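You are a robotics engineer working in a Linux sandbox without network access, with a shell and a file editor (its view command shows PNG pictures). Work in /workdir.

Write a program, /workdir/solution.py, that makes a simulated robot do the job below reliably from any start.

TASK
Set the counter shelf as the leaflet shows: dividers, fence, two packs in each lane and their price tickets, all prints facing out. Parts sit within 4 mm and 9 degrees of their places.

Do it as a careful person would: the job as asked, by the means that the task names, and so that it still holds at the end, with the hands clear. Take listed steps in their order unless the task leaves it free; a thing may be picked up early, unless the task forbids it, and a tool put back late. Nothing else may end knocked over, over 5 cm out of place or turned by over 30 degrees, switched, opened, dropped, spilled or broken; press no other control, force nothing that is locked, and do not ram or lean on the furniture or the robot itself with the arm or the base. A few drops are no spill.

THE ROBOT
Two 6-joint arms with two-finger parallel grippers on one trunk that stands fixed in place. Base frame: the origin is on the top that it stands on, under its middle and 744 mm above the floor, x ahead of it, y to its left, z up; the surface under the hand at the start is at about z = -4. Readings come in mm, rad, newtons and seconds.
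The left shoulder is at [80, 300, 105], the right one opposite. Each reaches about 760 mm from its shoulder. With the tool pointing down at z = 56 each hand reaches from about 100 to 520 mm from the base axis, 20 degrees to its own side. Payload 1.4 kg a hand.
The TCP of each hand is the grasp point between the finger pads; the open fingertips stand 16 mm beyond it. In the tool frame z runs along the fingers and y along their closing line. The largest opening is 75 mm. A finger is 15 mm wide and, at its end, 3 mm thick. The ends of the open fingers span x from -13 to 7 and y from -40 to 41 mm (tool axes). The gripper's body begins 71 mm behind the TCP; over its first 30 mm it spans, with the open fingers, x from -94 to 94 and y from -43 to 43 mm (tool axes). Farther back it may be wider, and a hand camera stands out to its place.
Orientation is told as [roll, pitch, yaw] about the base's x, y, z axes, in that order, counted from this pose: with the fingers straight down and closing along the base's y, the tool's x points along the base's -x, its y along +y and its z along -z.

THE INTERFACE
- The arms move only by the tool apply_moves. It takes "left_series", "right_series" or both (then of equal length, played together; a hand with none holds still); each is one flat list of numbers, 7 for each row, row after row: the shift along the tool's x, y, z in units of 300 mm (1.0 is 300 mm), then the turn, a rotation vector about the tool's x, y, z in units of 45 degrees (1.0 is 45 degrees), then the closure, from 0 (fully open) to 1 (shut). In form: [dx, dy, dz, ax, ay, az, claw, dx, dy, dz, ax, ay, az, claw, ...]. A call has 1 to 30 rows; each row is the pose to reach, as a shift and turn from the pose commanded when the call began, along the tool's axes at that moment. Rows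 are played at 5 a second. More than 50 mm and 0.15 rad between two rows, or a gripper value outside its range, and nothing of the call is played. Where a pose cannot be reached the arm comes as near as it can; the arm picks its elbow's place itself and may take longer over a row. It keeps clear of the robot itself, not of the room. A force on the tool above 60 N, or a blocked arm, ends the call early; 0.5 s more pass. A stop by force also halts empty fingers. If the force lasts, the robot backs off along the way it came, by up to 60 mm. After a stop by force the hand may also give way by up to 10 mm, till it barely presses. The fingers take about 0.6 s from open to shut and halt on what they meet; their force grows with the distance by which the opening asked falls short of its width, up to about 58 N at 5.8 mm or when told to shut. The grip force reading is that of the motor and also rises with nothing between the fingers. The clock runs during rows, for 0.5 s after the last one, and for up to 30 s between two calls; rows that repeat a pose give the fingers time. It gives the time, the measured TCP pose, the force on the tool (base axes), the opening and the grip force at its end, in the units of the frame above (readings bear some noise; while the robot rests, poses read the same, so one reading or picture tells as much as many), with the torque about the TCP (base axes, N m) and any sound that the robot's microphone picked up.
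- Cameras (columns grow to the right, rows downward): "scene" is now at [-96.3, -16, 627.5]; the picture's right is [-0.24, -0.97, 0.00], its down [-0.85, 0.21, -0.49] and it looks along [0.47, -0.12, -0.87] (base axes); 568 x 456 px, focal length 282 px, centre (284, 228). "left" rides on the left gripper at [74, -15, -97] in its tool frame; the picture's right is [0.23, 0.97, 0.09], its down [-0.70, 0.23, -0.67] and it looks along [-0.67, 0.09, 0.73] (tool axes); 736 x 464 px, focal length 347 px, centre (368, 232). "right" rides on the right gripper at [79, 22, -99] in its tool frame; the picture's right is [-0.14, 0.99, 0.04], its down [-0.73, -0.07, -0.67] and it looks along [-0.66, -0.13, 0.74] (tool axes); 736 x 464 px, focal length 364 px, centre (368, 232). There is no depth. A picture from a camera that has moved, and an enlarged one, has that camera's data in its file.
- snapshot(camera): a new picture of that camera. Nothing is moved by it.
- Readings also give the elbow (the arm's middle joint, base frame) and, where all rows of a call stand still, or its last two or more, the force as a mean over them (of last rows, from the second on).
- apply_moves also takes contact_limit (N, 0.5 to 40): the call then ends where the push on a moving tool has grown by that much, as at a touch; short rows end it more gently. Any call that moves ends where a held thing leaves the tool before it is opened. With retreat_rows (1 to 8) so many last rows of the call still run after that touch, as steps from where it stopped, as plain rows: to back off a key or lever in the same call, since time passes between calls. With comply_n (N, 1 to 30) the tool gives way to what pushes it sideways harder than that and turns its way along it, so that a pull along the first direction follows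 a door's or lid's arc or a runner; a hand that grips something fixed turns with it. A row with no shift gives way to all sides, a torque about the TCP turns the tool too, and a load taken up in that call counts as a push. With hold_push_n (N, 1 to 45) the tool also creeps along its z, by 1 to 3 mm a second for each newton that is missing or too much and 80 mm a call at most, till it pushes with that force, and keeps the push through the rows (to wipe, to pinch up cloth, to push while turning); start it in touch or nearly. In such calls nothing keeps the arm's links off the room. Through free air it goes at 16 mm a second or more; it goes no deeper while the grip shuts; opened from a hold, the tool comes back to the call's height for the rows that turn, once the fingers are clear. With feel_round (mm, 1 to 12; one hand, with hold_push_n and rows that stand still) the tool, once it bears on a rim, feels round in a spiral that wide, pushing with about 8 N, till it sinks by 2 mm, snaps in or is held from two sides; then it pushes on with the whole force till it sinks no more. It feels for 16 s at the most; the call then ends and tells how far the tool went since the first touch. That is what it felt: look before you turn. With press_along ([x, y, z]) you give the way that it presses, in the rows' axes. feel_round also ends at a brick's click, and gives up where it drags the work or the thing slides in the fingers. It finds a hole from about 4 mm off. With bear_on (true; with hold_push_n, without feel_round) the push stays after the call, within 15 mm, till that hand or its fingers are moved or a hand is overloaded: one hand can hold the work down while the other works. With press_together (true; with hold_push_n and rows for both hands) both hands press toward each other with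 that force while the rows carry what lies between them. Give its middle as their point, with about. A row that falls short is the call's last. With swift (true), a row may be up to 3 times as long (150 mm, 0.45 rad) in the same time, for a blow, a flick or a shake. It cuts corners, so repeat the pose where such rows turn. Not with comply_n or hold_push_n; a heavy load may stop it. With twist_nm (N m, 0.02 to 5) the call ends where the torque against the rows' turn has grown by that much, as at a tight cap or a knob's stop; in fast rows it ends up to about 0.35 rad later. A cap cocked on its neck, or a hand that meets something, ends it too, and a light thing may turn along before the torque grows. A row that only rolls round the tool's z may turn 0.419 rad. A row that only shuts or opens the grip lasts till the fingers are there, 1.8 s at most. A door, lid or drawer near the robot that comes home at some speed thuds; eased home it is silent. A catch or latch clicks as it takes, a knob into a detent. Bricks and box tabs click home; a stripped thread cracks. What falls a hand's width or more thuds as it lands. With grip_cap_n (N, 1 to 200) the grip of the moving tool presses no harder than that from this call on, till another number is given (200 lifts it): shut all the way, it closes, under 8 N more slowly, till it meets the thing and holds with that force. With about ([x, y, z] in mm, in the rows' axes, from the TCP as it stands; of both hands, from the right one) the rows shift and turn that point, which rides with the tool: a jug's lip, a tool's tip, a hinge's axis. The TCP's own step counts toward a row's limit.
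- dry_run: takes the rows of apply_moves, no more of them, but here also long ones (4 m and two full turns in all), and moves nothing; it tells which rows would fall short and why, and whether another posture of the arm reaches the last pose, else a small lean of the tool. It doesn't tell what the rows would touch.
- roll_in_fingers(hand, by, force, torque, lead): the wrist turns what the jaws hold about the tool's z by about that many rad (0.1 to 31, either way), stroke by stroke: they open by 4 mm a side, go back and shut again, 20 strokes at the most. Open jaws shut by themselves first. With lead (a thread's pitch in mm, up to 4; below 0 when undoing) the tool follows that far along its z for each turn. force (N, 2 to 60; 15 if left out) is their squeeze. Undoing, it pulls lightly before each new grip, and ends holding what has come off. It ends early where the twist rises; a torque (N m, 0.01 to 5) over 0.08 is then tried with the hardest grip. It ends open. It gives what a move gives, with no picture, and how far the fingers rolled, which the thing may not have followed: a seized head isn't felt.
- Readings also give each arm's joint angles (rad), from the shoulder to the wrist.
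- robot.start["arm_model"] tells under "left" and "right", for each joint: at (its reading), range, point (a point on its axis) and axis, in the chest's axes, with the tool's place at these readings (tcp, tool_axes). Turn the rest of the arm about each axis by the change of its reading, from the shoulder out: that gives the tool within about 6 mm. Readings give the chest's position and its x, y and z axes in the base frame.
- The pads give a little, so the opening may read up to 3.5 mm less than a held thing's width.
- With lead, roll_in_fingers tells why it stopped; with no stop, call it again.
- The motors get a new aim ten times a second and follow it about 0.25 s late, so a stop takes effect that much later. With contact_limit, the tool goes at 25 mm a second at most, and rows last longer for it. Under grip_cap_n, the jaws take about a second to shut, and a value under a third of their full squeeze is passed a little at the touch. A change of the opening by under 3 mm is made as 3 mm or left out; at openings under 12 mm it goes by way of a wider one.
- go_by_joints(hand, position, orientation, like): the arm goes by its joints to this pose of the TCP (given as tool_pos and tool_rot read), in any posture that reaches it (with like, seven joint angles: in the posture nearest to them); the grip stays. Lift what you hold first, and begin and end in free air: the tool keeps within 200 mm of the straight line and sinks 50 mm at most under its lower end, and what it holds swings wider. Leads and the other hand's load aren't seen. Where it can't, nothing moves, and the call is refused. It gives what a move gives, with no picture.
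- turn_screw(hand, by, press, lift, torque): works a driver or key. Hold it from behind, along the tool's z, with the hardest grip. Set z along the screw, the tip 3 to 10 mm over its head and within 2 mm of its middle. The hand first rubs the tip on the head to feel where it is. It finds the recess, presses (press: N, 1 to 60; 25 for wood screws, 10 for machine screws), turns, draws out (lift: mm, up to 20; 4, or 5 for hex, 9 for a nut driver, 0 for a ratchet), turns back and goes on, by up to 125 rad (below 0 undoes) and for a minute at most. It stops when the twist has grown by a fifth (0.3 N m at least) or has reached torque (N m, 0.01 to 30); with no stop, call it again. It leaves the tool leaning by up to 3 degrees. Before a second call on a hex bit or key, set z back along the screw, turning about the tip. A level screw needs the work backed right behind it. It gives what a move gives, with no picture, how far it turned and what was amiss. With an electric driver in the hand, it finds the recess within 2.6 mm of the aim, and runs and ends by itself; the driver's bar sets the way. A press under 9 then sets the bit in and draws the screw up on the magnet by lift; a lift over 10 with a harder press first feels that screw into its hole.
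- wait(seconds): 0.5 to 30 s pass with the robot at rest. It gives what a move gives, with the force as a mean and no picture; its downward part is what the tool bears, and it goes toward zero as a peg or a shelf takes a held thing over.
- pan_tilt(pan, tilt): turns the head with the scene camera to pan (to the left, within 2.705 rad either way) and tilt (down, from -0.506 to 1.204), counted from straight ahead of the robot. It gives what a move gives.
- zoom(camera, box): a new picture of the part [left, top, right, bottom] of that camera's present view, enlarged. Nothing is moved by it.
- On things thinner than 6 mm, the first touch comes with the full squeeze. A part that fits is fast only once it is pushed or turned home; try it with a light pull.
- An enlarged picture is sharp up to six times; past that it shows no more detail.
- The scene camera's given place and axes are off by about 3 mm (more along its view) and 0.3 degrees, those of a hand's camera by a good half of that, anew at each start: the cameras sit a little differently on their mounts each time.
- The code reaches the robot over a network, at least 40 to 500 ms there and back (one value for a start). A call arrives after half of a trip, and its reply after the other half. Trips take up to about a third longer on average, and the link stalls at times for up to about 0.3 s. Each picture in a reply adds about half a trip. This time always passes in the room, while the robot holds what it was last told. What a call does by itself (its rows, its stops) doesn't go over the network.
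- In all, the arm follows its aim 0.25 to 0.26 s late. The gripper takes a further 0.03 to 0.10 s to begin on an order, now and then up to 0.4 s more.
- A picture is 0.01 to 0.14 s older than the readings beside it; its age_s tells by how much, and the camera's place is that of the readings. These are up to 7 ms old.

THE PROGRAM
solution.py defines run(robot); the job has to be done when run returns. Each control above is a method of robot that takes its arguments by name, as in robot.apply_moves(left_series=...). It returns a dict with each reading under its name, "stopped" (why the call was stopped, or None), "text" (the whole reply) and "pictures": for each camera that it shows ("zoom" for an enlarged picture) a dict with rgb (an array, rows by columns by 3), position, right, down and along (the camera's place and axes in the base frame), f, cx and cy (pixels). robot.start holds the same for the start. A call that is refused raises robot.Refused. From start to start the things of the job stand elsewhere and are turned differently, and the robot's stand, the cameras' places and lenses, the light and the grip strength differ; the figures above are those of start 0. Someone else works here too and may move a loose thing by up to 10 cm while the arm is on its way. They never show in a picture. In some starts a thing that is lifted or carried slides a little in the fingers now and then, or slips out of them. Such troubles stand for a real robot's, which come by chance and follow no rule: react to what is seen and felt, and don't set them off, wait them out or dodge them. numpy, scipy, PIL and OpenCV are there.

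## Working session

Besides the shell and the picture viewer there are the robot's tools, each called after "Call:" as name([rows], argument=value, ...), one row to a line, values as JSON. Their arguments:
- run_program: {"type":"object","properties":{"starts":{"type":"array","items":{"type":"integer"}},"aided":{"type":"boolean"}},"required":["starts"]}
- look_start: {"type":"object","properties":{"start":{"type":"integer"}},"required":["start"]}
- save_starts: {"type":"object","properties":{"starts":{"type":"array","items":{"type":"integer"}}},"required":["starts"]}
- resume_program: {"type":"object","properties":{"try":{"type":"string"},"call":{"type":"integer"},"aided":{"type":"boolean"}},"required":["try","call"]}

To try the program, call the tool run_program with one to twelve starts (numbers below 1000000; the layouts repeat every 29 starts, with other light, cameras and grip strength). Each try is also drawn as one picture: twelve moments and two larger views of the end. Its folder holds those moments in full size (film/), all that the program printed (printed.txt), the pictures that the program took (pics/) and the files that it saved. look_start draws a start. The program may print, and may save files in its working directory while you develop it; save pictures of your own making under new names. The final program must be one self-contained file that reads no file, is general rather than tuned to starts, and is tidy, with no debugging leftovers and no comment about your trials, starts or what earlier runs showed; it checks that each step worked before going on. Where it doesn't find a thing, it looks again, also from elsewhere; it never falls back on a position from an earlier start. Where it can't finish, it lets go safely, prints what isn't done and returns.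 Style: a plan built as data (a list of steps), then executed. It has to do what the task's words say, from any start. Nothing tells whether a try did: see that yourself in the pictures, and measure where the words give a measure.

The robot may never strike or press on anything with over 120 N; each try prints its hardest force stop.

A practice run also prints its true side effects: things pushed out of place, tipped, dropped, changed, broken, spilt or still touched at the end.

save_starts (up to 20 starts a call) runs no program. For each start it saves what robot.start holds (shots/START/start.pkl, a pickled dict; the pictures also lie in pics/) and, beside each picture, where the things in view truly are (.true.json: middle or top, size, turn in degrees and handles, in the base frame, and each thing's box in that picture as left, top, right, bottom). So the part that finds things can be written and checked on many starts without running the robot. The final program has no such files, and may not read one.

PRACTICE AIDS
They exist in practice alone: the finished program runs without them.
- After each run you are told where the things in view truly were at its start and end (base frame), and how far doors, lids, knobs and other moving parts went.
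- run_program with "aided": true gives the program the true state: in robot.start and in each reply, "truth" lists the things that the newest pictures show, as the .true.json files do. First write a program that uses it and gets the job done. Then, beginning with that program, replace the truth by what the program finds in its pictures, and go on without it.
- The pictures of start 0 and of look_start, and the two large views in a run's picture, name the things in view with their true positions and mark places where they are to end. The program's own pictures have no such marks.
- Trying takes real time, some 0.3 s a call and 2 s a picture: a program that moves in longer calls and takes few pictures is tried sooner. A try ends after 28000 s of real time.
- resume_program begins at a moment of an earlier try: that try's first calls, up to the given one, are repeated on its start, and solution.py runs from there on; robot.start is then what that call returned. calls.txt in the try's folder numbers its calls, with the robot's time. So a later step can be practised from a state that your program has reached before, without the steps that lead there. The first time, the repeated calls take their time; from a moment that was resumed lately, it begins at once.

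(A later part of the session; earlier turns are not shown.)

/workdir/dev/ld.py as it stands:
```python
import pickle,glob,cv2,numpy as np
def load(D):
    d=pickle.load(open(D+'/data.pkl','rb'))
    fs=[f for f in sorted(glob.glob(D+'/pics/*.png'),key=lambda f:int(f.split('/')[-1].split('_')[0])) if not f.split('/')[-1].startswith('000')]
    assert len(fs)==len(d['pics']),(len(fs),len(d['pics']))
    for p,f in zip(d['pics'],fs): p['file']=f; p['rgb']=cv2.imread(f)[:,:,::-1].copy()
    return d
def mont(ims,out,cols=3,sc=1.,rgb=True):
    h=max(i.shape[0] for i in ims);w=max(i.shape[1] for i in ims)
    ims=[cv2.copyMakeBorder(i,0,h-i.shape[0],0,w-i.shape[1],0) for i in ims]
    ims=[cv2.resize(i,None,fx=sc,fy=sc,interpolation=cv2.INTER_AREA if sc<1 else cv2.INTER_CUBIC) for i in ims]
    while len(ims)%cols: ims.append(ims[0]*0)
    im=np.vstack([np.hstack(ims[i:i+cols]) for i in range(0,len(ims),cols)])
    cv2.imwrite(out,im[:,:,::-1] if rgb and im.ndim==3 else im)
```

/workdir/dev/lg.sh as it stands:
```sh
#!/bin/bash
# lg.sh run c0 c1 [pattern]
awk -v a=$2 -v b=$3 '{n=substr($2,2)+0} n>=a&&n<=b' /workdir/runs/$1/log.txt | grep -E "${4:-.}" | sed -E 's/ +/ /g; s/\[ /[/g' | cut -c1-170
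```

```bash
cd /workdir && bash dev/lg.sh 056_start88 2095 2200 | head -90
```

```text
 1277 c2096 locate r True s0.72/1493 [-3.7 0.4 -0. 0.4 0.2 -0.1]
 1277 c2098 locate r True s0.73/1491 [-1.3 0.5 -0.2 -0. 0.2 0.1]
 1277 c2098 shelf r True #226 s0.76/511 [-1. 0.3 -0.3 0. 0. 0.1]
 1277 c2098 part [True, True] [0. 0. -0.2 0. 0.1 -0. ]
 1277 c2098 hold ticket [-0.3 0. 0.1 0. 0.1 -0. ] foot [-4.1 -3.1 44. -0.6 0.7 0. ] ERR [1. 0.5 0.6] t1 F [-8.2, -3.6, -2.8]
 1282 c2099 glide 7 off [0.7 0.3 2.4] trim [0.3 0.6 0.2]
 1282 c2101 locate r True s0.68/1292 [0.9 -0.2 0.7 0.1 -0.2 -0.2]
 1282 c2101 shelf r True #227 s0.66/385 [0.2 0.3 -0.6 -0. -0.1 -0. ]
 1282 c2101 part [True, True] [-0. 0. -0.1 0. 0.2 -0. ]
 1282 c2101 hold ticket [-0.4 0. 0.2 0. 0.2 -0. ] foot [0.5 -0.1 18.9 -0.1 0.1 -0.1] ERR [-0. -0.1 0.7] t0 F [0.9, -0.1, 0.2]
 1287 c2102 glide 5 off [-0.5 0.2 -0.1] trim [0.1 0.5 -0.1]
 1290 c2103 glide 4 off [0.7 0.8 2. ] trim [0.1 0.5 -0.1]
 1290 c2105 locate r True s0.71/993 [0.7 0.6 1. 0.3 -0.2 -0. ]
 1290 c2105 shelf r True #228 s0.69/328 [0. 0.8 -0.2 -0.1 -0.1 0.1]
 1290 c2105 part [True, None] [-0. 0. -0.2 0. 0.2 -0. ]
 1290 c2105 hold ticket [-0.4 0. 0.1 0. 0.2 -0. ] foot [-0.1 -0.4 0.7 -0.2 0.3 0.1] ERR [0.9 -0.3 0.7] t0 F [0.8, -0.4, 0.0]
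 1292 c2106 open 15.6 15.4 0.0
 1297 c2107 glide 12 off [-1. 0. -2.2] trim [0.1 0.5 0. ]
 1297 c2109 locate r True s0.70/1355 [-0.9 -0.6 0.6 0.2 0. -0.1]
 1297 c2109 shelf r True #229 s0.71/519 [-0.7 -0.3 0.1 0. 0. 0. ]
 1297 c2109 refit red ticket True #230 s0.87/102 [-0.3 -0.1 0. -0. -0. -0. ] front 1.5 [-105.6 -61.3 34.1 0. 0. 0. ] ERR [1.1 0. -0. ] t0
 1297 c2109 STEP ticket red True
 1297 c2111 MOVE yellow ticket ('right', 'shelf', 1.5, [232.0, -281.0], [419.0, -55.0], 'z', [0.0, 0.0, -1.0], 'y', [0.0, 1.0, 0.0])
 1306 c2115 locate r True s0.87/188 [0.3 -1.1 -0. -0.1 0. -0.3]
 1308 c2116 open 15.6 15.4 0.1
 1308 c2117 locate r True s0.89/188 [0.2 -0.5 -0.2 -0.1 0. -0.2]
 1308 c2117 refit yellow ticket True #232 s0.89/98 [0.1 -0.4 -0.2 -0. -0. -0.1] front 1.3 False ERR [0.7 -0.3 -0.8] t0
 1312 c2118 glide 5 off [-0.1 0.8 0.2] trim [0.1 0.5 0. ]
 1312 c2119 locate r True s0.89/177 [0.2 0.2 0.2 -0. -0. 0. ]
 1312 c2119 refit yellow ticket True #233 s0.91/99 [0.2 0.1 -0.1 -0. -0. 0.1] front 1.3 False ERR [0.6 -0.6 -0.8] t0
 1315 c2120 glide 5 off [-0.3 0.2 -0.4] trim [0.1 0.2 -0.1]
 1315 c2121 locate r True s0.93/176 [-0.1 0.3 -0.3 -0.1 0. 0.2]
 1315 c2121 refit yellow ticket True #234 s0.94/99 [-0.1 0.2 -0.2 -0. -0. 0.1] front 1.3 False ERR [0.9 -0.6 -1. ] t0
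 1318 c2122 open 0 3.3 30.5
 1321 c2123 glide 6 off [1.1 0.3 0.4] trim [0.2 0.2 0. ]
 1331 c2129 locate r True s0.75/1248 [-1.1 0.3 -0.1 -0.1 0.2 0.2]
 1331 c2131 locate r True s0.76/1250 [-0.3 0.2 -0.1 -0.1 0.1 0.1]
 1331 c2131 shelf r True #235 s0.78/412 [-0.5 -0. -0.5 0.2 0. 0.1]
 1331 c2131 part [True, True] [0.1 0.1 -0.3 -0.1 0.2 0. ]
 1331 c2131 hold ticket [0.2 0.1 -0.4 -0.1 0.1 0. ] foot [-2.1 -1.9 43.7 -0.6 0.1 -0.8] ERR [1.1 0.5 0.3] t0 F [2.1, 1.2, 0.8]
 1336 c2132 glide 7 off [0.9 -1.8 1.1] trim [-0.1 0.1 -0.1]
 1336 c2134 locate r True s0.75/1028 [0.9 -1.2 1.2 0.3 -0.1 -0.5]
 1336 c2134 shelf r True #236 s0.76/278 [0.5 -0.6 0.2 0.2 0.1 -0. ]
 1336 c2134 part [True, True] [0.1 0.1 -0.3 -0.2 0.3 0. ]
 1336 c2134 hold ticket [0.2 0.1 -0.4 -0.2 0.2 0. ] foot [-1.1 0.6 17.4 0.3 0.2 -0.1] ERR [0.3 0.4 1.2] t1 F [-1.4, -0.3, -0.7]
 1340 c2135 glide 4 off [-1.3 0.6 0. ] trim [-0.4 1. -0.2]
 1343 c2136 glide 4 off [-0.4 0.9 1.5] trim [-0.4 1. -0.2]
 1343 c2138 locate r True s0.73/848 [-0.3 0.5 0.5 0.3 -0.1 -0.3]
 1343 c2138 shelf r True #237 s0.71/247 [-0.4 0.6 -0.1 0.2 0. 0.1]
 1343 c2138 part [True, None] [0.1 0.1 -0.3 -0.2 0.3 0. ]
 1343 c2138 hold ticket [0.2 0.1 -0.4 -0.2 0.2 0. ] foot [0.3 -0.2 0.3 -0.1 0.1 0.1] ERR [0.8 0.3 0.3] t1 F [-0.7, -1.0, 0.4]
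 1345 c2139 open 19.8 19.4 0.1
 1350 c2140 glide 11 off [0.3 1. 0. ] trim [-0.4 1. 0. ]
 1350 c2142 locate r True s0.75/1188 [0.1 -0.4 -0.3 -0.2 0. -0. ]
 1350 c2142 shelf r True #238 s0.73/476 [-0.1 -0.4 -0.7 0.1 0. -0. ]
 1350 c2142 refit yellow ticket False #239 s0.34/113 [1.4 1.1 0. -0.1 0.2 -1.3] front 1.3 [-35.2 -61.3 34.1 -0. -0. 0. ] ERR [-0.2 7.5 -32.1] t4
 1350 c2142 refit yellow ticket False #240 s0.43/78 [1.2 0.9 0. -0.3 0.3 0.3] front 1.3 [-35.2 -61.3 34.1 -0. -0. 0. ] ERR [-0.2 7.5 -32.1] t4
 1350 c2143 SOUND heard: thud
 1362 c2145 locate l True s0.76/739 [1.2 0.6 0.7 0.1 -0.2 0.3]
 1362 c2146 refit yellow ticket False #241 s0.19/123 [-2.3 -0.5 -0.3 0.2 -0.5 1.1] front 1.3 [-35.2 -61.3 34.1 -0. -0. 0. ] ERR [13.1 36.6 31.9] t90
 1362 c2146 PRINT Setback: the yellow ticket didn't stay where it was put.
 1374 c2153 locate l True s0.78/1383 [0.9 -1.4 -0.6 0.1 0.1 -0.3]
 1374 c2153 anyhow yellow ticket 2 0.52 [179. -87. 44.] ERR [138.8 241.6 45.5] t90
 1389 c2156 locate r True s0.85/265 [-1.1 0.3 0.6 0.3 -0.3 -0.6]
 1389 c2156 anyhow yellow ticket 3 0.79 [187. -61. 9.] ERR [153.5 219.6 11. ] t90
 1406 c2159 locate l True s0.77/2104 [1.2 -0.5 0.2 -0.1 0.1 -0.1]
 1406 c2159 anyhow yellow ticket 4 0.65 [188. -63. 13.] ERR [151.4 220. 15.2] t90
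 1406 c2159 HUNT yellow ticket (array([188., -63., 13.]), [-0.07, -0.11, 0.99]) top 1.0 front 1.1 ERR [151.4 220. 15.2] t90
 1406 c2186 MOVE yellow ticket ('right', 'relay', 10.7, [188.0, -63.0], [368.0, -288.0], 'z', [-0.66, 0.0, -0.75], 'y', [0.0, -1.0, 0.0])
 1428 c2190 locate r True s0.63/152 [-1. -0.3 -0.4 -0. 0.1 0.1]
 1430 c2191 open 10.8 10.8 0.1
 1430 c2192 locate r None #243 s0.59/138 [-0.4 0.2 0.3 -0.1 0.2 0. ]
 1430 c2192 refit yellow ticket True #244 s0.47/99 [2.4 1.8 0.1 0.7 -8.4 -1.1] front 1.1 top 1.0 False ERR [151.5 220.4 14.5] t90
 1434 c2193 glide 6 off [0.4 0.8 -0.6] trim [-0.4 1. 0. ]
 1434 c2194 locate r None #245 s0.63/116 [-0.7 -0.2 0.2 -0. 0.1 0.1]
 1434 c2194 refit yellow ticket False #246 s0.40/69 [-1.3 -0.3 -0.2 0.5 -1. -1.9] front 1.1 top 1.0 False ERR [151.5 220.4 14.5] t90
 1434 c2195 refit yellow ticket False #247 s0.44/120 [-0.9 -2.2 0. 0. -1.4 -3.3] front 1.1 top 1.0 False ERR [151.5 220.4 14.5] t90
 1434 c2195 PRINT Setback: the yellow ticket is not where it was.
 1439 c2196 glide 11 off [-0.2 0.7 -0. ] trim [-0.5 0.8 0.1]
```

```bash
cd /workdir && cat dev/m.py | head -40; ls runs/056_start88 | grep -E "f23[5-9]|f24[01]"; python3 dev/m.py 056_start88 2 0.8 237 239 241
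```

```text
import sys,glob; sys.path.insert(0,'/workdir/dev')
from ld import *
D=glob.glob('/workdir/runs/'+sys.argv[1])[0]; cols=int(sys.argv[2]); sc=float(sys.argv[3]); fs=[]
for n in sys.argv[4:]:
    if '_start' in n: D=glob.glob('/workdir/runs/'+n)[0]
    else: fs+=sorted(glob.glob(f'{D}/f{int(n):03d}*.jpg' if n.isdigit() else f'{D}/{n}'))
ims=[cv2.imread(f) for f in fs]
for i,f in zip(ims,fs): cv2.putText(i,f.split('start')[-1],(4,18),0,.6,(0,0,255),2)
mont(ims,'/workdir/v/a.png',cols,sc,False)
f235loc0.jpg
f236loc0.jpg
f237loc0.jpg
f238loc0.jpg
f239re0.jpg
f239re1.jpg
f240re0.jpg
f241re0.jpg
f241re1.jpg
```

View /workdir/v/a.png

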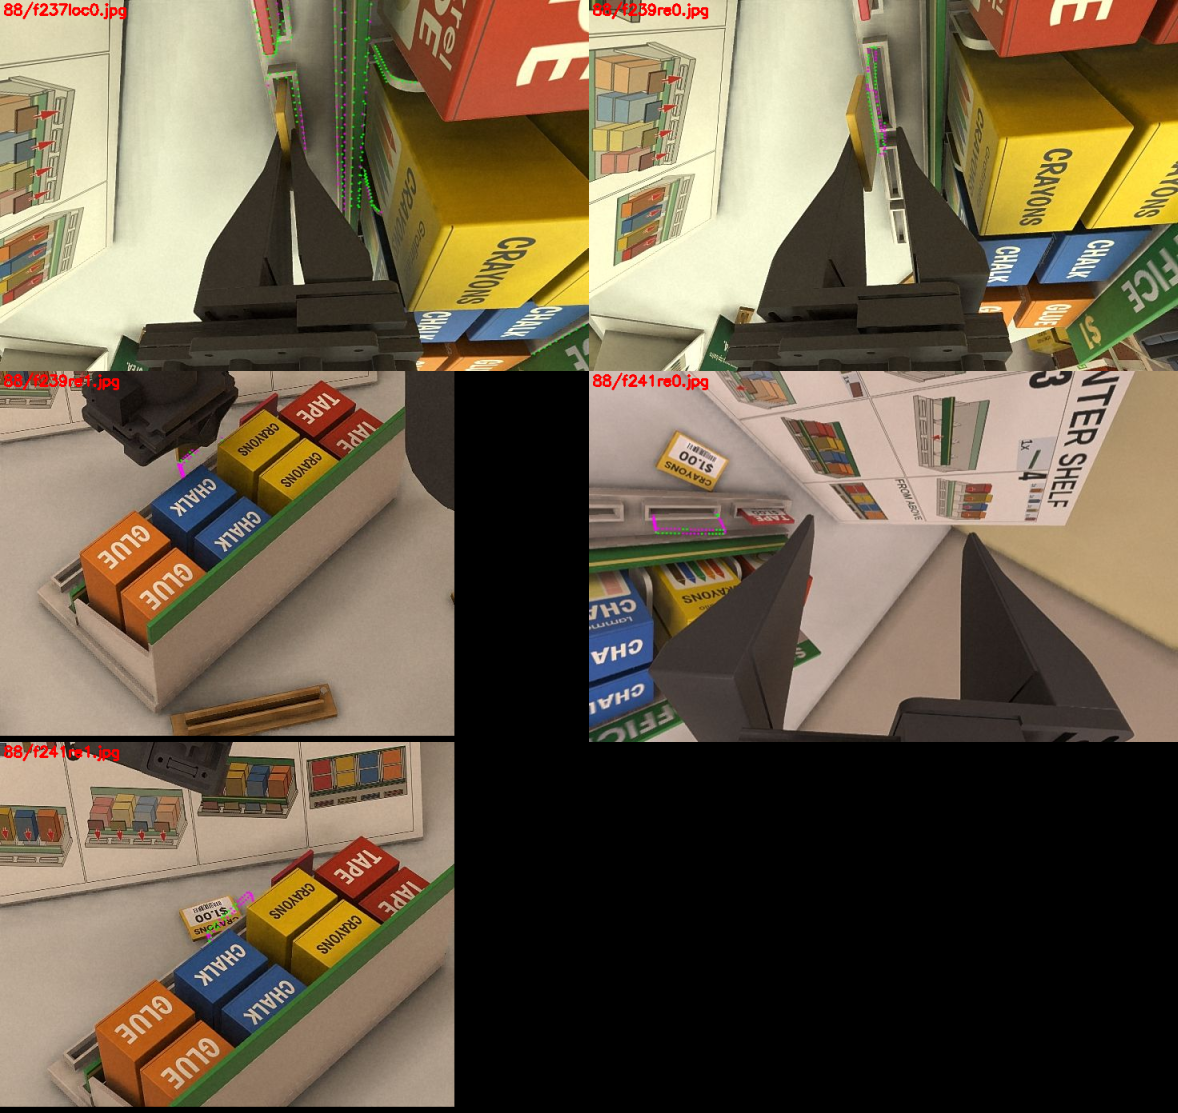

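```bash
cd /workdir && for p in "divider has slipped" "fence has slipped" "ticket has slipped" "pack has slipped" "ticket didn't stay" "divider didn't stay" "fence didn't stay" "pack didn't stay" "divider is not where"; do echo "$p: $(grep -l "$p" runs/0[2-5]*/printed.txt | sed 's/runs.//; s/.printed.txt//; s/start//' | tr '\n' ' ')"; done; for r in $(seq 20 56); do echo -n "$r:$(ls -d runs/0${r}_* | wc -l) "; done
```

```text
divider has slipped: 
fence has slipped: 
ticket has slipped: 
pack has slipped: 045_110 
ticket didn't stay: 
divider didn't stay: 
fence didn't stay: 
pack didn't stay: 
divider is not where: 045_100 045_109 045_110 
20:1 21:4 22:2 23:2 24:3 25:12 26:4 27:1 28:1 29:1 30:1 31:4 32:12 33:12 34:8 35:2 36:8 37:12 38:4 39:4 40:4 41:6 42:12 43:12 44:12 45:12 46:1 47:1 48:1 49:1 50:1 51:1 52:1 53:1 54:12 55:8 56:12 
```

```bash
cd /workdir && cat src/74_scout.py
```

```text
# ---------------------------------------------------------------------------
# Going about and looking round
# ---------------------------------------------------------------------------

ENOUGH_SIGHTINGS, SURE = 5, 0.7
# The share of a part's edges that must show for it to be taken as seen, and for no wider search to be needed.
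SUPPORT = {"pack": (0.6, 0.7), "ticket": (0.55, 0.65), "fence": (0.45, 0.75), "divider": (0.3, 0.5)}


class Scout:
    """Moves the arms through free air, and keeps what is known of the table up to date."""

    def __init__(self, robot):
        self.rig, self.world = Rig(robot), World()
        self.random = np.random.default_rng(0)
        self.unseen = np.ones(GRID[::10, ::10].shape[:2])
        self.given_up = []  # the parts that the last survey didn't find

    def go(self, arm, goal, margin=24.0):
        """Take one arm to a posture; the other one is parked first."""
        for other in self.rig.arms:
            if other is not arm and goal is not PARKED and way_length([other.q, PARKED]) > 40:
                self.go(other, PARKED)
        route = Room(self.world, arm).route(arm.q, goal, arm.opening, arm.load(), margin)
        if route is None:
            raise Setback(f"the {arm.hand} arm finds no free way")
        self.rig.travel(arm, route)

    def arrive(self, arm, goal):
        """Go to a posture among the things. If the shelf looks amiss from there, make way for the scene camera."""
        self.go(arm, goal)
        self.watch_shelf()
        shelf, blockers = self.world.shelf, bodies(self.world.parts) + arm.load().placed(arm.tool()).grown(2.5)
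        fit = Fit([self.look(arm)], shelf.shape, shelf.at, shelf.scale, freedom((1, 1, 1)), blockers=blockers).refine()
        if fit.seen > 100 and fit.support < 0.5:
            self.park()
            self.watch_shelf()
            self.go(arm, goal)

    def park(self):
        for arm in self.rig.arms:
            self.go(arm, PARKED)

    def line(self, arm, goal, pivot, step):
        """Postures on the straight way of the tool to a pose. Out of reach, it leans about the pivot (tool frame)."""
        start, postures = arm.tool(), []
        distance, angle = gap(start, goal)
        for share in np.linspace(0, 1, 2 + int(max(distance, 150 * angle) / step))[1:]:
            tool = between(start @ pose(pivot), goal @ pose(pivot), share)
            postures.append(arm.reach_leaning(tool @ pose(-pivot), tool[:3, 3], 0.4, 0.03))
        if any(q is None for q in postures):
            raise Setback(f"the {arm.hand} arm can't reach")
        return postures

    def survey(self):
        """Find whatever is missing: with the scene camera, and then with the hands' cameras."""
        world = self.world
        self.park()
        for aside in (PARKED, STRETCHED):
            if aside is PARKED or world.missing:
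                for arm in self.rig.arms:
                    self.rig.travel(arm, [arm.q, aside])
                view = world.balance(self.rig.sharp_overview())
                world.take_in_fixtures(view, self.rig.overview())
                if world.lanes:
                    self.take_in(view, 0.1)
        for arm in self.rig.arms:
            self.rig.travel(arm, [arm.q, PARKED])
        if not world.lanes:
            raise Setback("the shelf or its leaflet is not to be seen")
        for _ in range(6):
            if world.missing:
                self.search()
        self.given_up = world.missing

    def take_in(self, view, left):
        """Find parts in a view; so much is left of the chance that more are where it has looked."""
        self.world.take_in_parts(view)
        points = level(TABLE + 40, 10)
        self.unseen[view.sees(points.reshape(-1, 3), bodies(self.world.known)).reshape(self.unseen.shape)] *= left

    def search(self):
        """Look with a hand's camera where a missing part is likeliest to be."""
        world, points = self.world, level(TABLE + 40, 10)
        weights = self.unseen * np.exp(-(np.linalg.norm(points - world.shelf.at[:3, 3], axis=-1) / 330) ** 2)
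        if any(part.kind != "pack" for part in world.missing):
            weights *= 1 + 30 * world.racks[::10, ::10]
        weights[shadow(bodies((world.shelf, world.leaflet)) + world.walls, TABLE)[::10, ::10]] = 0
        weights[points[..., 0] < -60] = 0
        points, weights = points[weights > 0.02 * weights.max()], weights[weights > 0.02 * weights.max()]
        blockers = bodies(world.known)

        def merit(view):
            return weights @ (view.sees(points, blockers, 30) & (np.linalg.norm(points - view.eye, axis=1) < 420))

        self.take_in(self.look(self.go_to_lookout(merit)), 0.05)

    def hunt(self, part):
        """Look for a lost part round where it was last, and see to the things that it may have pushed."""
        world, last = self.world, part.last
        spot = np.array([*last[:2, 3], TABLE + 20])
        part.last, part.front, part.top = None, 0.0, 0.0
        self.park()
        views = [world.balance(self.rig.close_view(Boxes(spot, np.eye(3), (BOUNCE, BOUNCE, 20))))]
        at = self.track_down(part, last, spot, views)
        if at is not None:
            world.take_in_fallen(part, at)
        for other in world.loose:
            if gap(other.at, pose(spot))[0] < BOUNCE:
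                self.refit(other, views, 1.5)
        for view in views:
            world.note_facing(view, [part])

    def track_down(self, part, last, spot, views):
        """Add views from more and more sides, till they show the part at its last pose or two finds agree."""
        known, finds = self.world.known, []
        for _ in range(5):
            around = self.random.normal(spot, (80, 80, 0), (60, 3))
            views.append(self.look_anew(part.body(finds).grown(8).corners()[0] if finds else around, views))
            stayed = Fit(views, part.shape, last, part.scale, tumbling(part, last, 1.5), blockers=bodies(known))
            if part.shape.faint and stayed.search(500, 2).support > 0.65 and stayed.seen > 200:
                return stayed.at
            merit, at = find_anyhow(views, part, known, spot, [last, *finds])
            if merit > (0.55 if part.shape.faint else 0.42) and finds and gap(finds[0], at)[0] < 6:
                return at
            finds = [at] if merit > 0.3 else []
        return None

    def look_anew(self, points, views):
        """A hand's view of these points, from a side from which the earlier views haven't shown them."""
        blockers = bodies(self.world.known)
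        earlier = [(unit(view.eye - points), view.sees(points, blockers)) for view in views]

        def merit(view):
            sights = view.eye - points
            news = np.prod([np.where(seen, np.linalg.norm(unit(sights) - sight, axis=1).clip(max=0.8), 1)
                            for sight, seen in earlier], axis=0)
            return np.mean(view.sees(points, blockers, 40) * news / np.linalg.norm(sights, axis=1))

        return self.look(self.go_to_lookout(merit))

    def view_from(self, arm, q):
        """What the hand's camera would have in view in this posture."""
        return View(self.rig.pictures[arm.hand], arm.camera(q), POLE + fingers_body(arm.opening).placed(arm.tool(q)))

    def lookouts(self, arm, merit):
        """Postures with the hand well above everything, the best first, each with its merit."""
        postures = self.random.uniform((-2, -0.6, 0.9, 0.7, -0.5, -1.9), (2, 0.7, 1.9, 1.45, 0.5, 1.9), (1200, 6))
        out = [(merit(q), q) for q, tool in zip(postures, map(arm.tool, postures))
               if 180 < tool[2, 3] < 280 and tool[2, 2] < -0.6]
        room, margin = Room(self.world, arm), 35 if arm.sightings else 59
        return ((value, q) for value, q in sorted(out, key=lambda each: -each[0])
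                if np.all(room.gaps([q], arm.opening, arm.load()) >= (30, margin, margin - 3, 40, 10)))

    def go_to_lookout(self, merit):
        """Take the arm that can have the best view to where it has it. Returns that arm."""
        def best_of(arm):
            return *next(self.lookouts(arm, lambda q: merit(self.view_from(arm, q))), (-1, READY)), arm

        _, q, arm = max(map(best_of, self.rig.arms), key=lambda each: each[0])
        self.calibrate(arm)
        self.go(arm, q)
        return arm

    def calibrate(self, arm):
        """Let an arm learn where it truly is, by looking at the known things from varied postures."""
        points = self.world.scenery(self.world.known).rows[::12, :3]

        def merit(q):
            view = self.view_from(arm, q)
            return np.sum(view.shows(points, 50) / np.linalg.norm(points - view.eye, axis=1).clip(330) ** 2)

        for _ in range(3 * ENOUGH_SIGHTINGS):
            sightings = arm.sightings
            if sightings >= ENOUGH_SIGHTINGS:
                return
            good = [q for _, q in itertools.islice(self.lookouts(arm, merit), 1 + 10 * sightings)] or [READY]
            self.go(arm, max(good, key=arm.doubt), 30 if sightings else 50)
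            self.watch_shelf()
            self.look(arm)
            if arm.sightings == sightings < 3:
                arm.forget()
        raise Setback(f"the {arm.hand} arm can't tell where it is")

    def look(self, arm):
        """The hand's view, set right by the known things in it."""
        view, world = self.rig.hand_view(arm), self.world
        things = [thing for thing in world.known if arm.sightings < ENOUGH_SIGHTINGS or thing is not world.leaflet]
        arm.locate(view, world.scenery(things), 1.5)
        return world.balance(view)

    def look_at_shelf(self, arm):
        """The hand's view, set right by the shelf above all."""
        view, world = self.look(arm), self.world
        slotted = [part for part in world.seated if part.kind != "pack"]
        if arm.locate(view, world.scenery([world.shelf, *slotted]), 0.3) is False:
            raise Setback("the hand's camera doesn't find the shelf")
        return view

    def watch_shelf(self):
        """Follow the shelf with the scene camera, whose view is returned."""
        world, shelf, before = self.world, self.world.shelf, self.world.shelf.at
        blockers = bodies(world.parts) + joined(arm.load().placed(arm.tool()) for arm in self.rig.arms)

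        def fit_from(at, spread):
            return Fit([view], shelf.shape, at, shelf.scale, spread * freedom((1, 1, 0), (0, 0, 0.005)),
                       blockers=blockers.grown(1.5)).search(500, 2)

        view = self.rig.close_view(shelf.body().grown(10))
        fit = fit_from(before, 2)
        if fit.seen > 150 and fit.support < 0.65:
            view = world.balance(self.rig.close_view(shelf.body().grown(90)))
            guesses = [before @ pose((x, 0, 0)) for x in (0, -LANE_PITCH, LANE_PITCH)]
            fit = max((fit_from(at, 4) for at in guesses + header_guesses(view, shelf, shelf.scale)),
                      key=lambda each: (each.support - 0.3) * each.seen)
            if fit.support < 0.5:
                raise Setback("the scene camera doesn't find the shelf")
        if fit.seen > 150:
            world.move_shelf(fit.at)
        distance, angle = gap(before, shelf.at)
        if distance + 140 * angle > 5:
            raise Setback("the shelf has been moved")
        return view

    def watch_loose_parts(self):
        """Note as missing the coloured parts that the scene camera no longer sees where they stood."""
        view = self.world.balance(self.rig.overview())
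        for part in self.world.loose:
            blockers = bodies(self.world.known, [part])
            if (part.kind == "pack" and view.sees(part.body().corners()[0, 1::2], blockers).all()
                    and paint(view, part, part.at, blockers, 6)[0] < 0.5):
                self.world.put(part, None)

    def scene_view_of(self, part, at):
        return self.world.balance(self.rig.close_view(part.body(at).grown(70)))

    def refit(self, part, views, spread, guesses=()):
        """Correct a resting part's pose by these views. Returns whether they show it there; None if they can't."""
        blockers, guesses, (least, ample) = bodies(self.world.known, [part]), guesses or [part.at], SUPPORT[part.kind]
        rise = 0.3 + spread / 2 * (part.seat is None)
        standing = freedom((spread, spread, rise), (0.005, 0.005, spread / 2 / part.half[0]))

        def fit_from(at, width):
            loose = tumbling(part, at, 0.7 * spread) if np.linalg.norm(lean_of(at)) > 0.06 else standing
            found = Fit(views, part.shape, at, part.scale, loose * (width, width, 1, 1, 1, width), blockers=blockers)
            found.search(800 * width, 3).support -= 0.04 * (width - 1)
            return found

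        fits = [fit_from(at, 1) for at in guesses]
        if max(fit.support for fit in fits) < ample:
            fits += [fit_from(at, 3) for guess in guesses for at in part.ways_to_rest(guess)]
        fit = max(fits, key=lambda each: each.merit - self.world.is_taken(part, each.at))
        if fit.verdict is None:
            return None
        shaded = part.shape.faint and part.seat is not None  # white takes on the colour of the packs beside it
        coloured = shaded or any(paint(view, part, fit.at, blockers, 6)[0] > 0.5 for view in views)
        if fit.support < least or not coloured:
            return False
        self.world.put(part, fit.at)
        return True

    def look_closer(self, part, spread, guesses=()):
        """Look from elsewhere at a part that the last views didn't show. If it isn't there, it counts as lost."""
        views = [self.inspect(part), self.scene_view_of(part, part.at)]
        if self.refit(part, views, spread, guesses) is False:
            self.world.put(part, None)
            raise Setback(f"the {part} didn't stay where it was put")
        return views

    def inspect(self, part):
        """A hand's view from where one of the part's faces is seen best."""
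        corners = apply(part.at, SIGNS[1::2] * part.half * (1, 1, 0.3 if part.top > SURE else -0.6))
        blockers = bodies(self.world.known, [part])

        def merit(view):
            eye = apply(inverse(part.at), view.eye)
            return view.sees(corners, blockers, 40).mean() ** 3 * abs(eye[1]) / (eye @ eye)

        return self.look(self.go_to_lookout(merit))

    def check_facing(self, part):
        """Make sure which side of a part is its front, and which its top."""
        for _ in range(4):
            unsure = [each for each in self.world.loose
                      if each.kind in PRINTED_BANDS and min(each.front, each.top) < SURE]
            if part in unsure:
                view = self.inspect(part)
                self.world.note_facing(view, [each for each in unsure if self.refit(each, [view], 1.5)])

    def review(self):
        """Measure anew where the parts in the shelf are, from above and with the scene camera."""
        world, shelf = self.world, self.world.shelf
        points, blockers = apply(shelf.at, shelf.shape.rows[::12, :3] * shelf.scale), bodies(world.known).grown(-1)

        def merit(view):
            return view.sees(points, blockers, 20).mean() ** 2 / np.linalg.norm(view.eye - shelf.at[:3, 3])

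        views = [self.look_at_shelf(self.go_to_lookout(merit))]
        self.park()
        views.append(world.balance(self.watch_shelf()))
        for part in world.seated:
            spread = 2.0 if part.kind == "pack" else 0.5
            if self.refit(part, views, spread) is False:
                self.look_closer(part, spread)
```

```bash
cd /workdir && for p in "divider has slipped" "fence has slipped" "ticket has slipped" "pack has slipped" "ticket didn't stay" "divider didn't stay" "fence didn't stay" "pack didn't stay" "divider is not where"; do echo "$p: $(grep -l "$p" runs/0[1-5]*/log.txt | sed 's/runs.//; s/.log.txt//; s/start//' | tr '\n' ' ')"; done; bash dev/lg.sh 056_start89 1395 1430
```

```text
divider has slipped: 025_8 056_100 
fence has slipped: 043_62 
ticket has slipped: 
pack has slipped: 026_3 032_29 032_41 032_47 032_48 034_1 034_10 034_12 034_15 034_16 034_3 034_6 034_8 035_1 035_6 036_1 036_10 036_12 036_15 036_16 036_20 036_3 036_6 037_31 037_32 037_50 037_51 038_52 039_32 039_52 042_32 042_62 043_62 044_62 044_73 056_110 056_83 056_84 
ticket didn't stay: 056_88 
divider didn't stay: 
fence didn't stay: 
pack didn't stay: 035_6 037_32 039_52 042_57 042_62 
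divider is not where: 025_11 025_5 025_7 025_8 044_75 056_109 
 2166 c1395 glide 5 off [-0.2 -0.2 1.3] trim [-0.1 -0.8 0. ]
 2166 c1396 locate r None #254 s0.90/82 [-0.1 -0.3 0.1 -0. -0. -0. ]
 2166 c1396 refit orange ticket True #255 s0.90/82 [-0.1 -0.2 0.1 -0. -0. 0. ] front 0.8 False ERR [0.3 2.8 -1. ] t0
 2169 c1397 open 0 3.0 30.6
 2173 c1398 glide 6 off [0.3 0.6 -1.4] trim [-0.1 -0.8 0. ]
 2182 c1403 locate r True s0.79/772 [-0.4 0.9 -0.5 -0.1 -0. 0.3]
 2182 c1405 locate r True s0.79/772 [-0.2 0.4 -0.2 -0.1 -0. 0.2]
 2182 c1405 shelf r True #256 s0.69/388 [0.1 0.2 -0.3 0. 0.2 0.2]
 2182 c1405 part [True, True] [0.5 0. 3.7 0.1 -1.7 0.1]
 2182 c1405 hold ticket [0.3 0. 4.9 0.1 -1.8 0.1] foot [-5.4 -4. 40.6 -1.2 -1.6 0.1] ERR [0.1 -0.5 0.3] t2 F [-1.0, -1.6, -0.2]
 2190 c1406 glide 7 off [0.7 -0.1 1.4] trim [-0.2 -0.9 0.3]
 2190 c1408 locate r True s0.79/646 [-0. 0.1 0.2 0. 0. 0.1]
 2190 c1408 shelf r True #257 s0.70/308 [-0.1 0.1 -0.1 0.1 0.1 0.2]
 2190 c1408 part [True, True] [0.6 0.1 3.8 0. -1.7 0.1]
 2190 c1408 hold ticket [0.4 0.1 5. 0. -1.8 0.1] foot [-0.2 -0.8 16.3 -0.2 -0.2 0.2] ERR [-0.1 -0.3 -0. ] t1 F [-4.1, -2.6, -0.8]
 2195 c1409 glide 4 off [0.6 -0.4 3. ] trim [-0.4 -0.9 0.1]
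 2199 c1410 glide 5 off [-0.5 -0. 1.6] trim [-0.4 -0.9 0.1]
 2199 c1412 locate r True s0.80/587 [0.2 -0.5 0.6 0.1 -0. 0. ]
 2199 c1412 shelf r True #258 s0.72/285 [0.1 -0.3 0.2 0.1 0. 0.1]
 2199 c1412 part [True, None] [0.7 0. 3.7 0. -1.8 0.1]
 2199 c1412 hold ticket [0.4 0. 4.9 0. -1.8 0.1] foot [0.5 0.4 0.5 -0. -0. -0.1] ERR [-0.5 0.1 0.2] t0 F [0.4, 1.0, 1.3]
 2202 c1413 open 15.1 14.8 0.0
 2207 c1414 glide 11 off [1. -0.4 -1.3] trim [-0.4 -0.9 0. ]
 2207 c1416 locate r True s0.76/763 [-0.8 0.2 0.4 -0. 0. 0.1]
 2207 c1416 shelf r True #259 s0.67/400 [-0.5 0.2 0. 0.1 0.1 0.2]
 2207 c1416 refit orange ticket True #260 s0.82/81 [0.2 0.1 0. -0. 0. 0.1] front 0.8 [96.6 -55.3 30.9 0. 0. 0.1] ERR [-0.5 -0.1 -0.3] t0
 2207 c1416 STEP ticket orange True
 2220 c1419 locate l True s0.74/2098 [0.2 -0.1 -0.9 0.1 0.2 -0.1]
 2220 c1419 shelf l True #261 s0.66/1304 [0.6 -0.2 -0.3 0. 0.1 -0.1]
 2228 c1422 refit divider None #262 s0.40/16 [0.3 0.1 -0. -0. 0. 0. ] front 0.0 [64.2 21. 36.6 -0. 0. -89.9] ERR [-0.2 -0.1 -0.7] t0
 2228 c1422 refit divider True #263 s0.82/25 [0.2 0. 0. 0. -0. -0. ] front 0.0 [-0.2 19.7 36.6 0. -0. 90. ] ERR [-64.6 -1.3 -0.7] t0
 2228 c1422 refit divider True #264 s0.46/20 [-0.8 -0.1 0.1 -0. -0. 0.1] front 0.0 [-64.4 19.2 42.2 -6.5 -6.5 -89.8] ERR [-128.8 -1.8 5. ] t0
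 2228 c1422 refit fence True #265 s0.57/161 [-1.1 0.2 -0. 0. -0. 0.3] front 0.0 [0.2 -27.1 30.9 0.1 -0. 179.9] ERR [0.4 0.6 -0.4] t0
 2228 c1422 refit red pack True #266 s0.92/126 [0.2 -0.1 -0. 0. 0. -0.1] front 12.8 [-95.5 1.7 51.6 0.1 -0. -0.3] ERR [-0.2 1.2 -0.7] t0
 2228 c1422 refit orange pack True #267 s0.86/283 [-0.1 -0.1 -0. -0. -0. -0. ] front 7.3 [96.7 0.1 57.3 0. 0.1 -0.9] ERR [0.2 -0.2 0. ] t0
 2228 c1422 refit yellow pack True #268 s0.86/240 [-0. -0.3 -0. -0. -0. -0. ] front 15.2 [-32.4 0.2 59.2 0. 0. -0.1] ERR [0.6 0.8 -0.1] t0
 2228 c1422 refit blue pack True #269 s0.87/219 [0.1 -0.2 -0. -0. -0. -0.1] front 12.2 [31.6 1.2 55.4 -0. 0. 0.2] ERR [0.6 0.1 0.2] t0
 2228 c1422 refit red pack True #270 s0.90/97 [0.4 -0.1 -0. 0. 0. 0. ] front 6.6 [-95.9 40.1 51.7 0. -0. -0.3] ERR [0.6 0.4 -0.6] t0
 2228 c1422 refit orange pack True #271 s0.90/155 [-0. -0.1 0. -0. -0. -0. ] front 9.3 [96.4 41.3 57.4 0. 0.1 0. ] ERR [0.6 -0.2 0.2] t0
 2228 c1422 refit yellow pack True #272 s0.89/167 [0.1 -0.1 -0. -0. -0. 0.3] front 18.3 [-31.7 41.6 59.2 -0.1 0.1 0.8] ERR [-0.2 0.5 -0.1] t0
 2228 c1422 refit blue pack True #273 s0.88/147 [0. -0.1 0. -0. -0. -0.1] front 6.5 [31.6 41.9 55.5 -0. 0. -0.1] ERR [0.4 -0.1 0.2] t0
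 2228 c1422 refit red ticket True #274 s0.92/91 [-0.1 0.1 -0. 0. -0. -0. ] front 1.1 [-95.8 -55.6 30.9 -0. 0. -0.1] ERR [-0.6 1.4 -0.4] t0
 2228 c1422 refit orange ticket True #275 s0.85/93 [-0.1 -0. -0. -0. -0. 0.1] front 0.8 [96.6 -55.2 30.9 0. 0. 0.2] ERR [-0.4 -0. -0.3] t0
 2228 c1422 refit yellow ticket True #276 s0.89/81 [-0.1 0. -0. -0. -0. 0. ] front 0.9 [-31.9 -55.6 30.9 -0. 0. -0. ] ERR [-0.4 0.8 -0.4] t0
 2228 c1422 refit blue ticket True #277 s0.87/97 [0. -0. -0. 0. -0. -0.] front 2.0 [31.9 -55.7 30.9 -0. 0. -0. ] ERR [-0.4 -0. -0.4] t0
 2228 c1424 MOVE divider None
 2228 c1424 PRINT Setback: no way is found to bring the divider to its place.
 2228 c1426 MOVE divider None
 2228 c1426 PRINT Setback: no way is found to bring the divider to its place.
 2228 c1428 MOVE divider None
 2228 c1428 PRINT Setback: no way is found to bring the divider to its place.
 2228 c1430 MOVE divider None
 2228 c1430 PRINT Setback: no way is found to bring the divider to its place.
```

```bash
cd /workdir && grep -n "class Fit" -A105 src/30_vision.py | head -150; cat src/70_rig.py
```

```text
154:class Fit:
155-    """The pose of a shape that best explains the edges in some views.
156-
157-    It may differ from the guess by a mix of the columns of `loose`, about `pivot`.
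158-    """
159-
160-    def __init__(self, views, shape, guess, scale, loose, pivot=None, blockers=Boxes()):
161-        self.views, self.shape, self.blockers = views, shape, blockers
162-        self.guess, self.guessed_scale, self.loose = guess, scale, loose
163-        self.pivot = guess[:3, 3] if pivot is None else pivot
164-        self.mix = np.zeros(loose.shape[1])
165-        self.information = np.zeros((7, 7))
166-        self.support = self.seen = 0.0
167-
168-    @property
169-    def change(self):
170-        return self.loose @ self.mix
171-
172-    @property
173-    def merit(self):
174-        """The support, less something for how far the fit has strayed."""
175-        return self.support - (0.002 + 0.3 / max(self.seen, 12)) * self.mix @ self.mix
176-
177-    @property
178-    def verdict(self):
179-        """Whether the views show the shape; None if too little of it is in sight."""
180-        return self.support > (0.3 if self.shape.faint else 0.4) if self.seen >= 25 else None
181-
182-    @property
183-    def scale(self):
184-        return self.guessed_scale * (1 + self.change[6])
185-
186-    @property
187-    def at(self):
188-        change = self.change
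189-        turn = rot_of(change[3:6])
190-        arm = (1 + change[6]) * turn @ (self.guess[:3, 3] - self.pivot)
191-        return pose(self.pivot + change[:3] + arm, turn @ self.guess[:3, :3])
192-
193-    def edges(self, view):
194-        rows = self.shape.in_sight(view, self.at, self.scale, self.blockers)
195-        return rows[:, :3], rows[:, 3:6], rows[:, 6:9], rows[:, 14]
196-
197-    def refine(self, reaches=(4, 3, 2, 2)):
198-        """Draw the shape onto the nearest edges, looking so many pixels far in each round."""
199-        for reach in reaches:
200-            table = [np.zeros((0, 10))]
201-            for view in self.views:
202-                points, directions, bright, trust = self.edges(view)
203-                if len(points):
204-                    across, offsets, clarity = view.edge_offsets(points, directions, bright, reach)
205-                    slopes = np.einsum("ni,nij->nj", across, point_motion(points, self.pivot + self.change[:3]))
206-                    trust = trust / (1 + np.sum((across * SHAPE_NOISE / EDGE_NOISE) ** 2, axis=1))
207-                    table.append(np.column_stack([slopes, offsets, clarity, trust]))
208-            table = np.vstack(table)
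209-            slopes, (offsets, clarity, trust) = table[:, :7], table[:, 7:].T
210-            rates, step = slopes @ self.loose, np.zeros_like(self.mix)
211-            for width in (0.6 * reach, 0.4 * reach, 0.3 * reach):
212-                weights = trust * clarity / (1 + ((offsets - rates @ step) / width) ** 2) ** 2
213-                step = np.linalg.solve(rates.T @ (rates * weights[:, None]) + np.eye(len(step)),
214-                                       rates.T @ (weights * offsets) - self.mix)
215-            self.mix = self.mix + step
216-            self.information = slopes.T @ (slopes * weights[:, None])
217-            self.seen = len(offsets)
218-            self.support = float(np.sum(clarity * np.exp(-((offsets - rates @ step) / 1.2) ** 2))) / max(self.seen, 12)
219-        return self
220-
221-    def search(self, tries=1500, rivals=3):
222-        """Find the pose from far off: breed random mixes on the edge maps, and refine the best."""
223-        random = np.random.default_rng(0)
224-        parts = []
225-        for view in self.views:
226-            points, directions, _, trust = self.edges(view)
227-            some = random.permutation(len(points))[:240 // len(self.views)]
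228-            if len(some):
229-                flow = view.flow(points[some])
230-                rate = (flow @ point_motion(points[some], self.pivot) @ self.loose).reshape(2 * len(some), -1)
231-                parts.append((view, view.pixels(points[some]), np.einsum("nij,nj->ni", flow, directions[some]),
232-                              rate, np.sqrt(trust[some])))
233-        if not parts:
234-            return self
235-        rates, total = np.vstack([part[3] for part in parts]), sum(part[4].sum() for part in parts)
236-        gains, ways = np.linalg.eigh(rates.T @ rates * 2 / len(rates))
237-        gains = np.sqrt(np.maximum(gains, 1e-9))
238-        mixes = random.normal(size=(tries, len(gains))) * 1.2
239-        mixes[0] = 0
240-        reach = max(4.0, 0.35 * gains.max())
241-        while True:
242-            merit = sum(view.nearness(pixels + (mixes @ rate.T).reshape(len(mixes), -1, 2), tangents, reach) @ weights
243-                        for view, pixels, tangents, rate, weights in parts) / total
244-            mixes = mixes[np.argsort(0.002 * (mixes ** 2).sum(axis=1) - merit)]
245-            done = reach <= 2.5
246-            mixes = mixes[apart(mixes @ ways * gains, 3.0 if done else 0.6 * reach, rivals if done else 16)]
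247-            if done:
248-                break
249-            brood = random.normal(size=(tries // 32, *mixes.shape)) * np.minimum(0.35 * reach / gains, 0.6) @ ways.T
250-            mixes = np.vstack([mixes, *(mixes + brood)])
251-            reach = max(2.5, 0.7 * reach)
252-        start, results = self.mix, []
253-        for mix in mixes:
254-            self.mix = start + mix
255-            self.refine((3, 2))
256-            results.append((self.merit, self.mix))
257-        self.mix = max(results, key=lambda result: result[0])[1]
258-        return self.refine((2, 2))
259-


# ---------------------------------------------------------------------------
# Driving the robot
# ---------------------------------------------------------------------------

# How far friction lets each joint trail its aim. Shaking the aim by this much brings the joint onto it.
FRICTION = np.array([4, 18, -14, 11, 12, 10]) / 1000
# How far each joint gives under a torque, in rad for each N mm.
COMPLIANCE = 1e-3 / np.array([80, 80, 80, 25, 25, 25])
# The lift, in N, that an arm needs with each kind of part in its hand.
LIFT = {None: 0.3, "pack": 1.2, "divider": 0.5, "fence": 0.7, "ticket": 0.4}
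# By how much a squeezed carton widens again when it is let go.
SPRING_BACK = 1.3


class Setback(Exception):
    """Something went otherwise than planned; the job takes stock and tries again."""


class Rig:
    """The robot's controls, in terms of postures and views."""

    def __init__(self, robot):
        self.robot, self.pictures = robot, robot.start["pictures"]
        mounts = [inverse(forward(hand, self.posture_in(robot.start, hand))) @ camera_pose(self.pictures[hand])
                  for hand in HANDS]
        self.arms = [Arm(hand, mount, self.is_allowed) for hand, mount in zip(HANDS, mounts)]
        self.read(robot.start)
        self.aim = {arm: arm.q for arm in self.arms}
        self.trim = {arm: np.zeros(3) for arm in self.arms}  # a learnt shift in x and y, and a further lift in N
        self.closure = dict.fromkeys(self.arms, 0.0)
        self.adrift = set(self.arms)  # the arms whose aims are only roughly known

    @staticmethod
    def posture_in(reply, hand):
        j, side = reply[f"{hand}_joint angles"], 1 if hand == "left" else -1
        return np.array([-side * j[0], j[1], j[3], j[4], side * (j[5] - math.pi / 2), side * j[6]])

    def read(self, reply):
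        for arm in self.arms:
            arm.arrive(self.posture_in(reply, arm.hand))
            arm.opening, arm.grip_force = reply[f"{arm.hand}_gripper_width"], reply[f"{arm.hand}_grasp_force"]
        return reply

    def wake(self, arm):
        """Raise an arm from where it starts, and park it."""
        self.pin(arm, arm.q - (0, 0.12, 0, 0, 0, 0))
        q = self.aim[arm]
        self.travel(arm, [q, np.array([q[0], q[1] - 0.4, 1.25, 1.3, 0, q[5]]), PARKED])

    def pin(self, arm, q):
        """Go by the joints to a posture close by, so that the arm's aim is known exactly."""
        tool = forward(arm.hand, q)
        position, angles = tool[:3, 3], Rotation.from_matrix(tool[:3, :3] @ TOOL_DOWN).as_euler("xyz")
        with suppress(self.robot.Refused):
            self.read(self.robot.go_by_joints(hand=arm.hand, position=position.tolist(), orientation=angles.tolist()))
            self.aim[arm] = q
            self.adrift.discard(arm)

    def series(self, arm, postures):
        """The rows that take the arm from its present aim through these postures."""
        rows, undo = [], inverse(forward(arm.hand, self.aim[arm]))
        for q in postures:
            step = undo @ forward(arm.hand, q)
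            rows += [*step[:3, 3] / 300, *vector_of(step[:3, :3]) * 4 / math.pi, self.closure[arm]]
        return {f"{arm.hand}_series": list(map(float, rows))}

    def is_allowed(self, arm, q):
        """Ask the robot, without moving, whether the arm may take this posture."""
        corners = self.aim[arm], READY, np.r_[q[0], 0.25, 1.6, 1.1, q[4:]], q
        way = [each for a, b in zip(corners, corners[1:]) for each in np.linspace(a, b, 4)[1:]]
        way += [q - FRICTION / 2, q + FRICTION / 2]
        with suppress(self.robot.Refused):
            return "short" not in self.robot.dry_run(**self.series(arm, way))["text"]
        return False

    def play(self, arm, postures, **options):
        """Aim the arm at these postures in turn; a stop is a setback."""
        for first in range(0, len(postures), 30):
            some = postures[first:first + 30]
            try:
                reply = self.read(self.robot.apply_moves(**self.series(arm, some), **options))
            except self.robot.Refused as refusal:
                raise Setback(f"a move was refused: {refusal}") from refusal
            ends_short = f" {len(some)} (row" in reply["text"] or way_length([arm.q, some[-1]]) > 15
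            trouble = reply["stopped"] or ("out of reach" in reply["text"] and ends_short and "it fell short")
            self.aim[arm] = some[-1]
            if trouble:
                self.aim, self.adrift = {each: each.q for each in self.arms}, set(self.arms)
                raise Setback(f"the {arm.hand} arm: {trouble}")

    def trimmed(self, arm, q):
        """The aim that brings the arm to this posture in spite of its sag."""
        rates, (x, y, lift) = jacobian(arm.hand, q), self.trim[arm]
        shift = np.linalg.lstsq(rates, [x, y, 0, 0, 0, 0], rcond=None)[0].clip(-0.04, 0.04)
        return (q + shift + COMPLIANCE * rates[2] * (lift + LIFT[arm.part and arm.part.kind])).clip(Q_LOW, Q_HIGH)

    def follow(self, arm, postures):
        self.play(arm, [self.trimmed(arm, q) for q in postures])

    def travel(self, arm, corners):
        """Go through free air by these postures, of which the first is the present one."""
        if arm in self.adrift or np.abs(self.trim[arm][:2]).max() > 2.5:
            self.trim[arm] *= 0
            self.pin(arm, self.trimmed(arm, arm.q))
        corners = [self.aim[arm], *corners[1:]]
        self.follow(arm, [q for a, b in zip(corners, corners[1:]) for q in steps_between(arm.hand, a, b)])

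    def glide(self, arm, postures):
        """Go slowly through these postures, shaking off the joints' friction. Returns how far off the last it rests."""
        strengths = np.r_[np.ones(len(postures)), np.linspace(1.5, 0.45, 8), 0]
        shakes = np.outer(strengths * (-1.0) ** np.arange(len(strengths)), FRICTION)
        self.follow(arm, [*postures, *[postures[-1]] * 9] + shakes)
        return (arm.tool() - arm.tool(postures[-1]))[:3, 3]

    def settle(self, arm, postures):
        """Glide through free air, and learn from how far off the arm came to rest."""
        off = self.glide(arm, postures)
        if np.any(np.abs(off) > (8, 8, 18)):
            self.trim[arm] *= 0
            self.adrift.add(arm)
            raise Setback(f"something holds the {arm.hand} arm back")
        steady = 0.8 * off - 0.5 * off.clip((-1, -1, -2), (1, 1, 2))
        give = COMPLIANCE @ jacobian(arm.hand, arm.q)[2] ** 2
        self.trim[arm] = (self.trim[arm] - steady / (1, 1, give)).clip((-5, -5, -1), (5, 5, 4))

    def load(self, arm, part, grasp):
        """Note that the closed fingers hold this part."""
        part.press_in(grasp[1, :3], 2 * np.abs(grasp[1, :3]) @ part.half - arm.opening)
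        arm.hold(part, grasp)
        self.trim[arm][2] = 0

    def unload(self, arm):
        arm.part.press_in(arm.grasp[1, :3], -SPRING_BACK)
        arm.hold(None)
        self.trim[arm][2] = 0

    def open_to(self, arm, opening, force):
        self.closure[arm] = 1 - min(opening / FULL_OPENING, 1.0)
        self.play(arm, [self.aim[arm]] * 3, grip_cap_n=force)

    def body(self):
        """The robot as it stands now."""
        return POLE + joined(stand_body(arm.hand) + arm_body(arm.hand, arm.q + arm.bend(arm.q, arm.errors)).grown(5)
                             + gripper_body(arm.opening, arm.mount[:3, 3]).placed(arm.tool()).grown(2)
                             for arm in self.arms)

    def hand_view(self, arm):
        picture = self.robot.snapshot(camera=arm.hand)["pictures"][arm.hand]
        fingers = fingers_body(arm.opening).placed(arm.tool()).grown(1.5)
        return View(picture, arm.camera(), fingers + POLE + joined(
            stand_body(each.hand) + arm_body(each.hand, each.q)[:3] for each in self.arms))

    def zoom(self, corner, share):
        size = np.array(self.pictures["scene"]["rgb"].shape[1::-1])
        box = np.r_[corner * size, (corner + share) * size]
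        return self.robot.zoom(camera="scene", box=box.tolist())["pictures"]["zoom"]

    def close_view(self, body):
        """The scene camera's view, enlarged round these boxes."""
        whole = View(self.pictures["scene"])
        places = whole.pixels(body.corners().reshape(-1, 3)) / whole.size
        share = np.clip(np.ptp(places, axis=0).max(), 1 / 6, 1)
        corner = ((places.min(axis=0) + places.max(axis=0) - share) / 2).clip(0, 1 - share)
        return View(self.zoom(corner, share), blockers=self.body())

    def overview(self):
        return View(self.robot.snapshot(camera="scene")["pictures"]["scene"], blockers=self.body())

    def sharp_overview(self):
        """The scene camera's whole view, pieced together from enlarged pictures."""
        tiles = [[self.zoom(np.array([column, row]) / 4, 0.25) for column in range(4)] for row in range(4)]
        pieced = {**tiles[0][0], "rgb": np.vstack([np.hstack([tile["rgb"] for tile in row]) for row in tiles])}
        return View(pieced, blockers=self.body())
```

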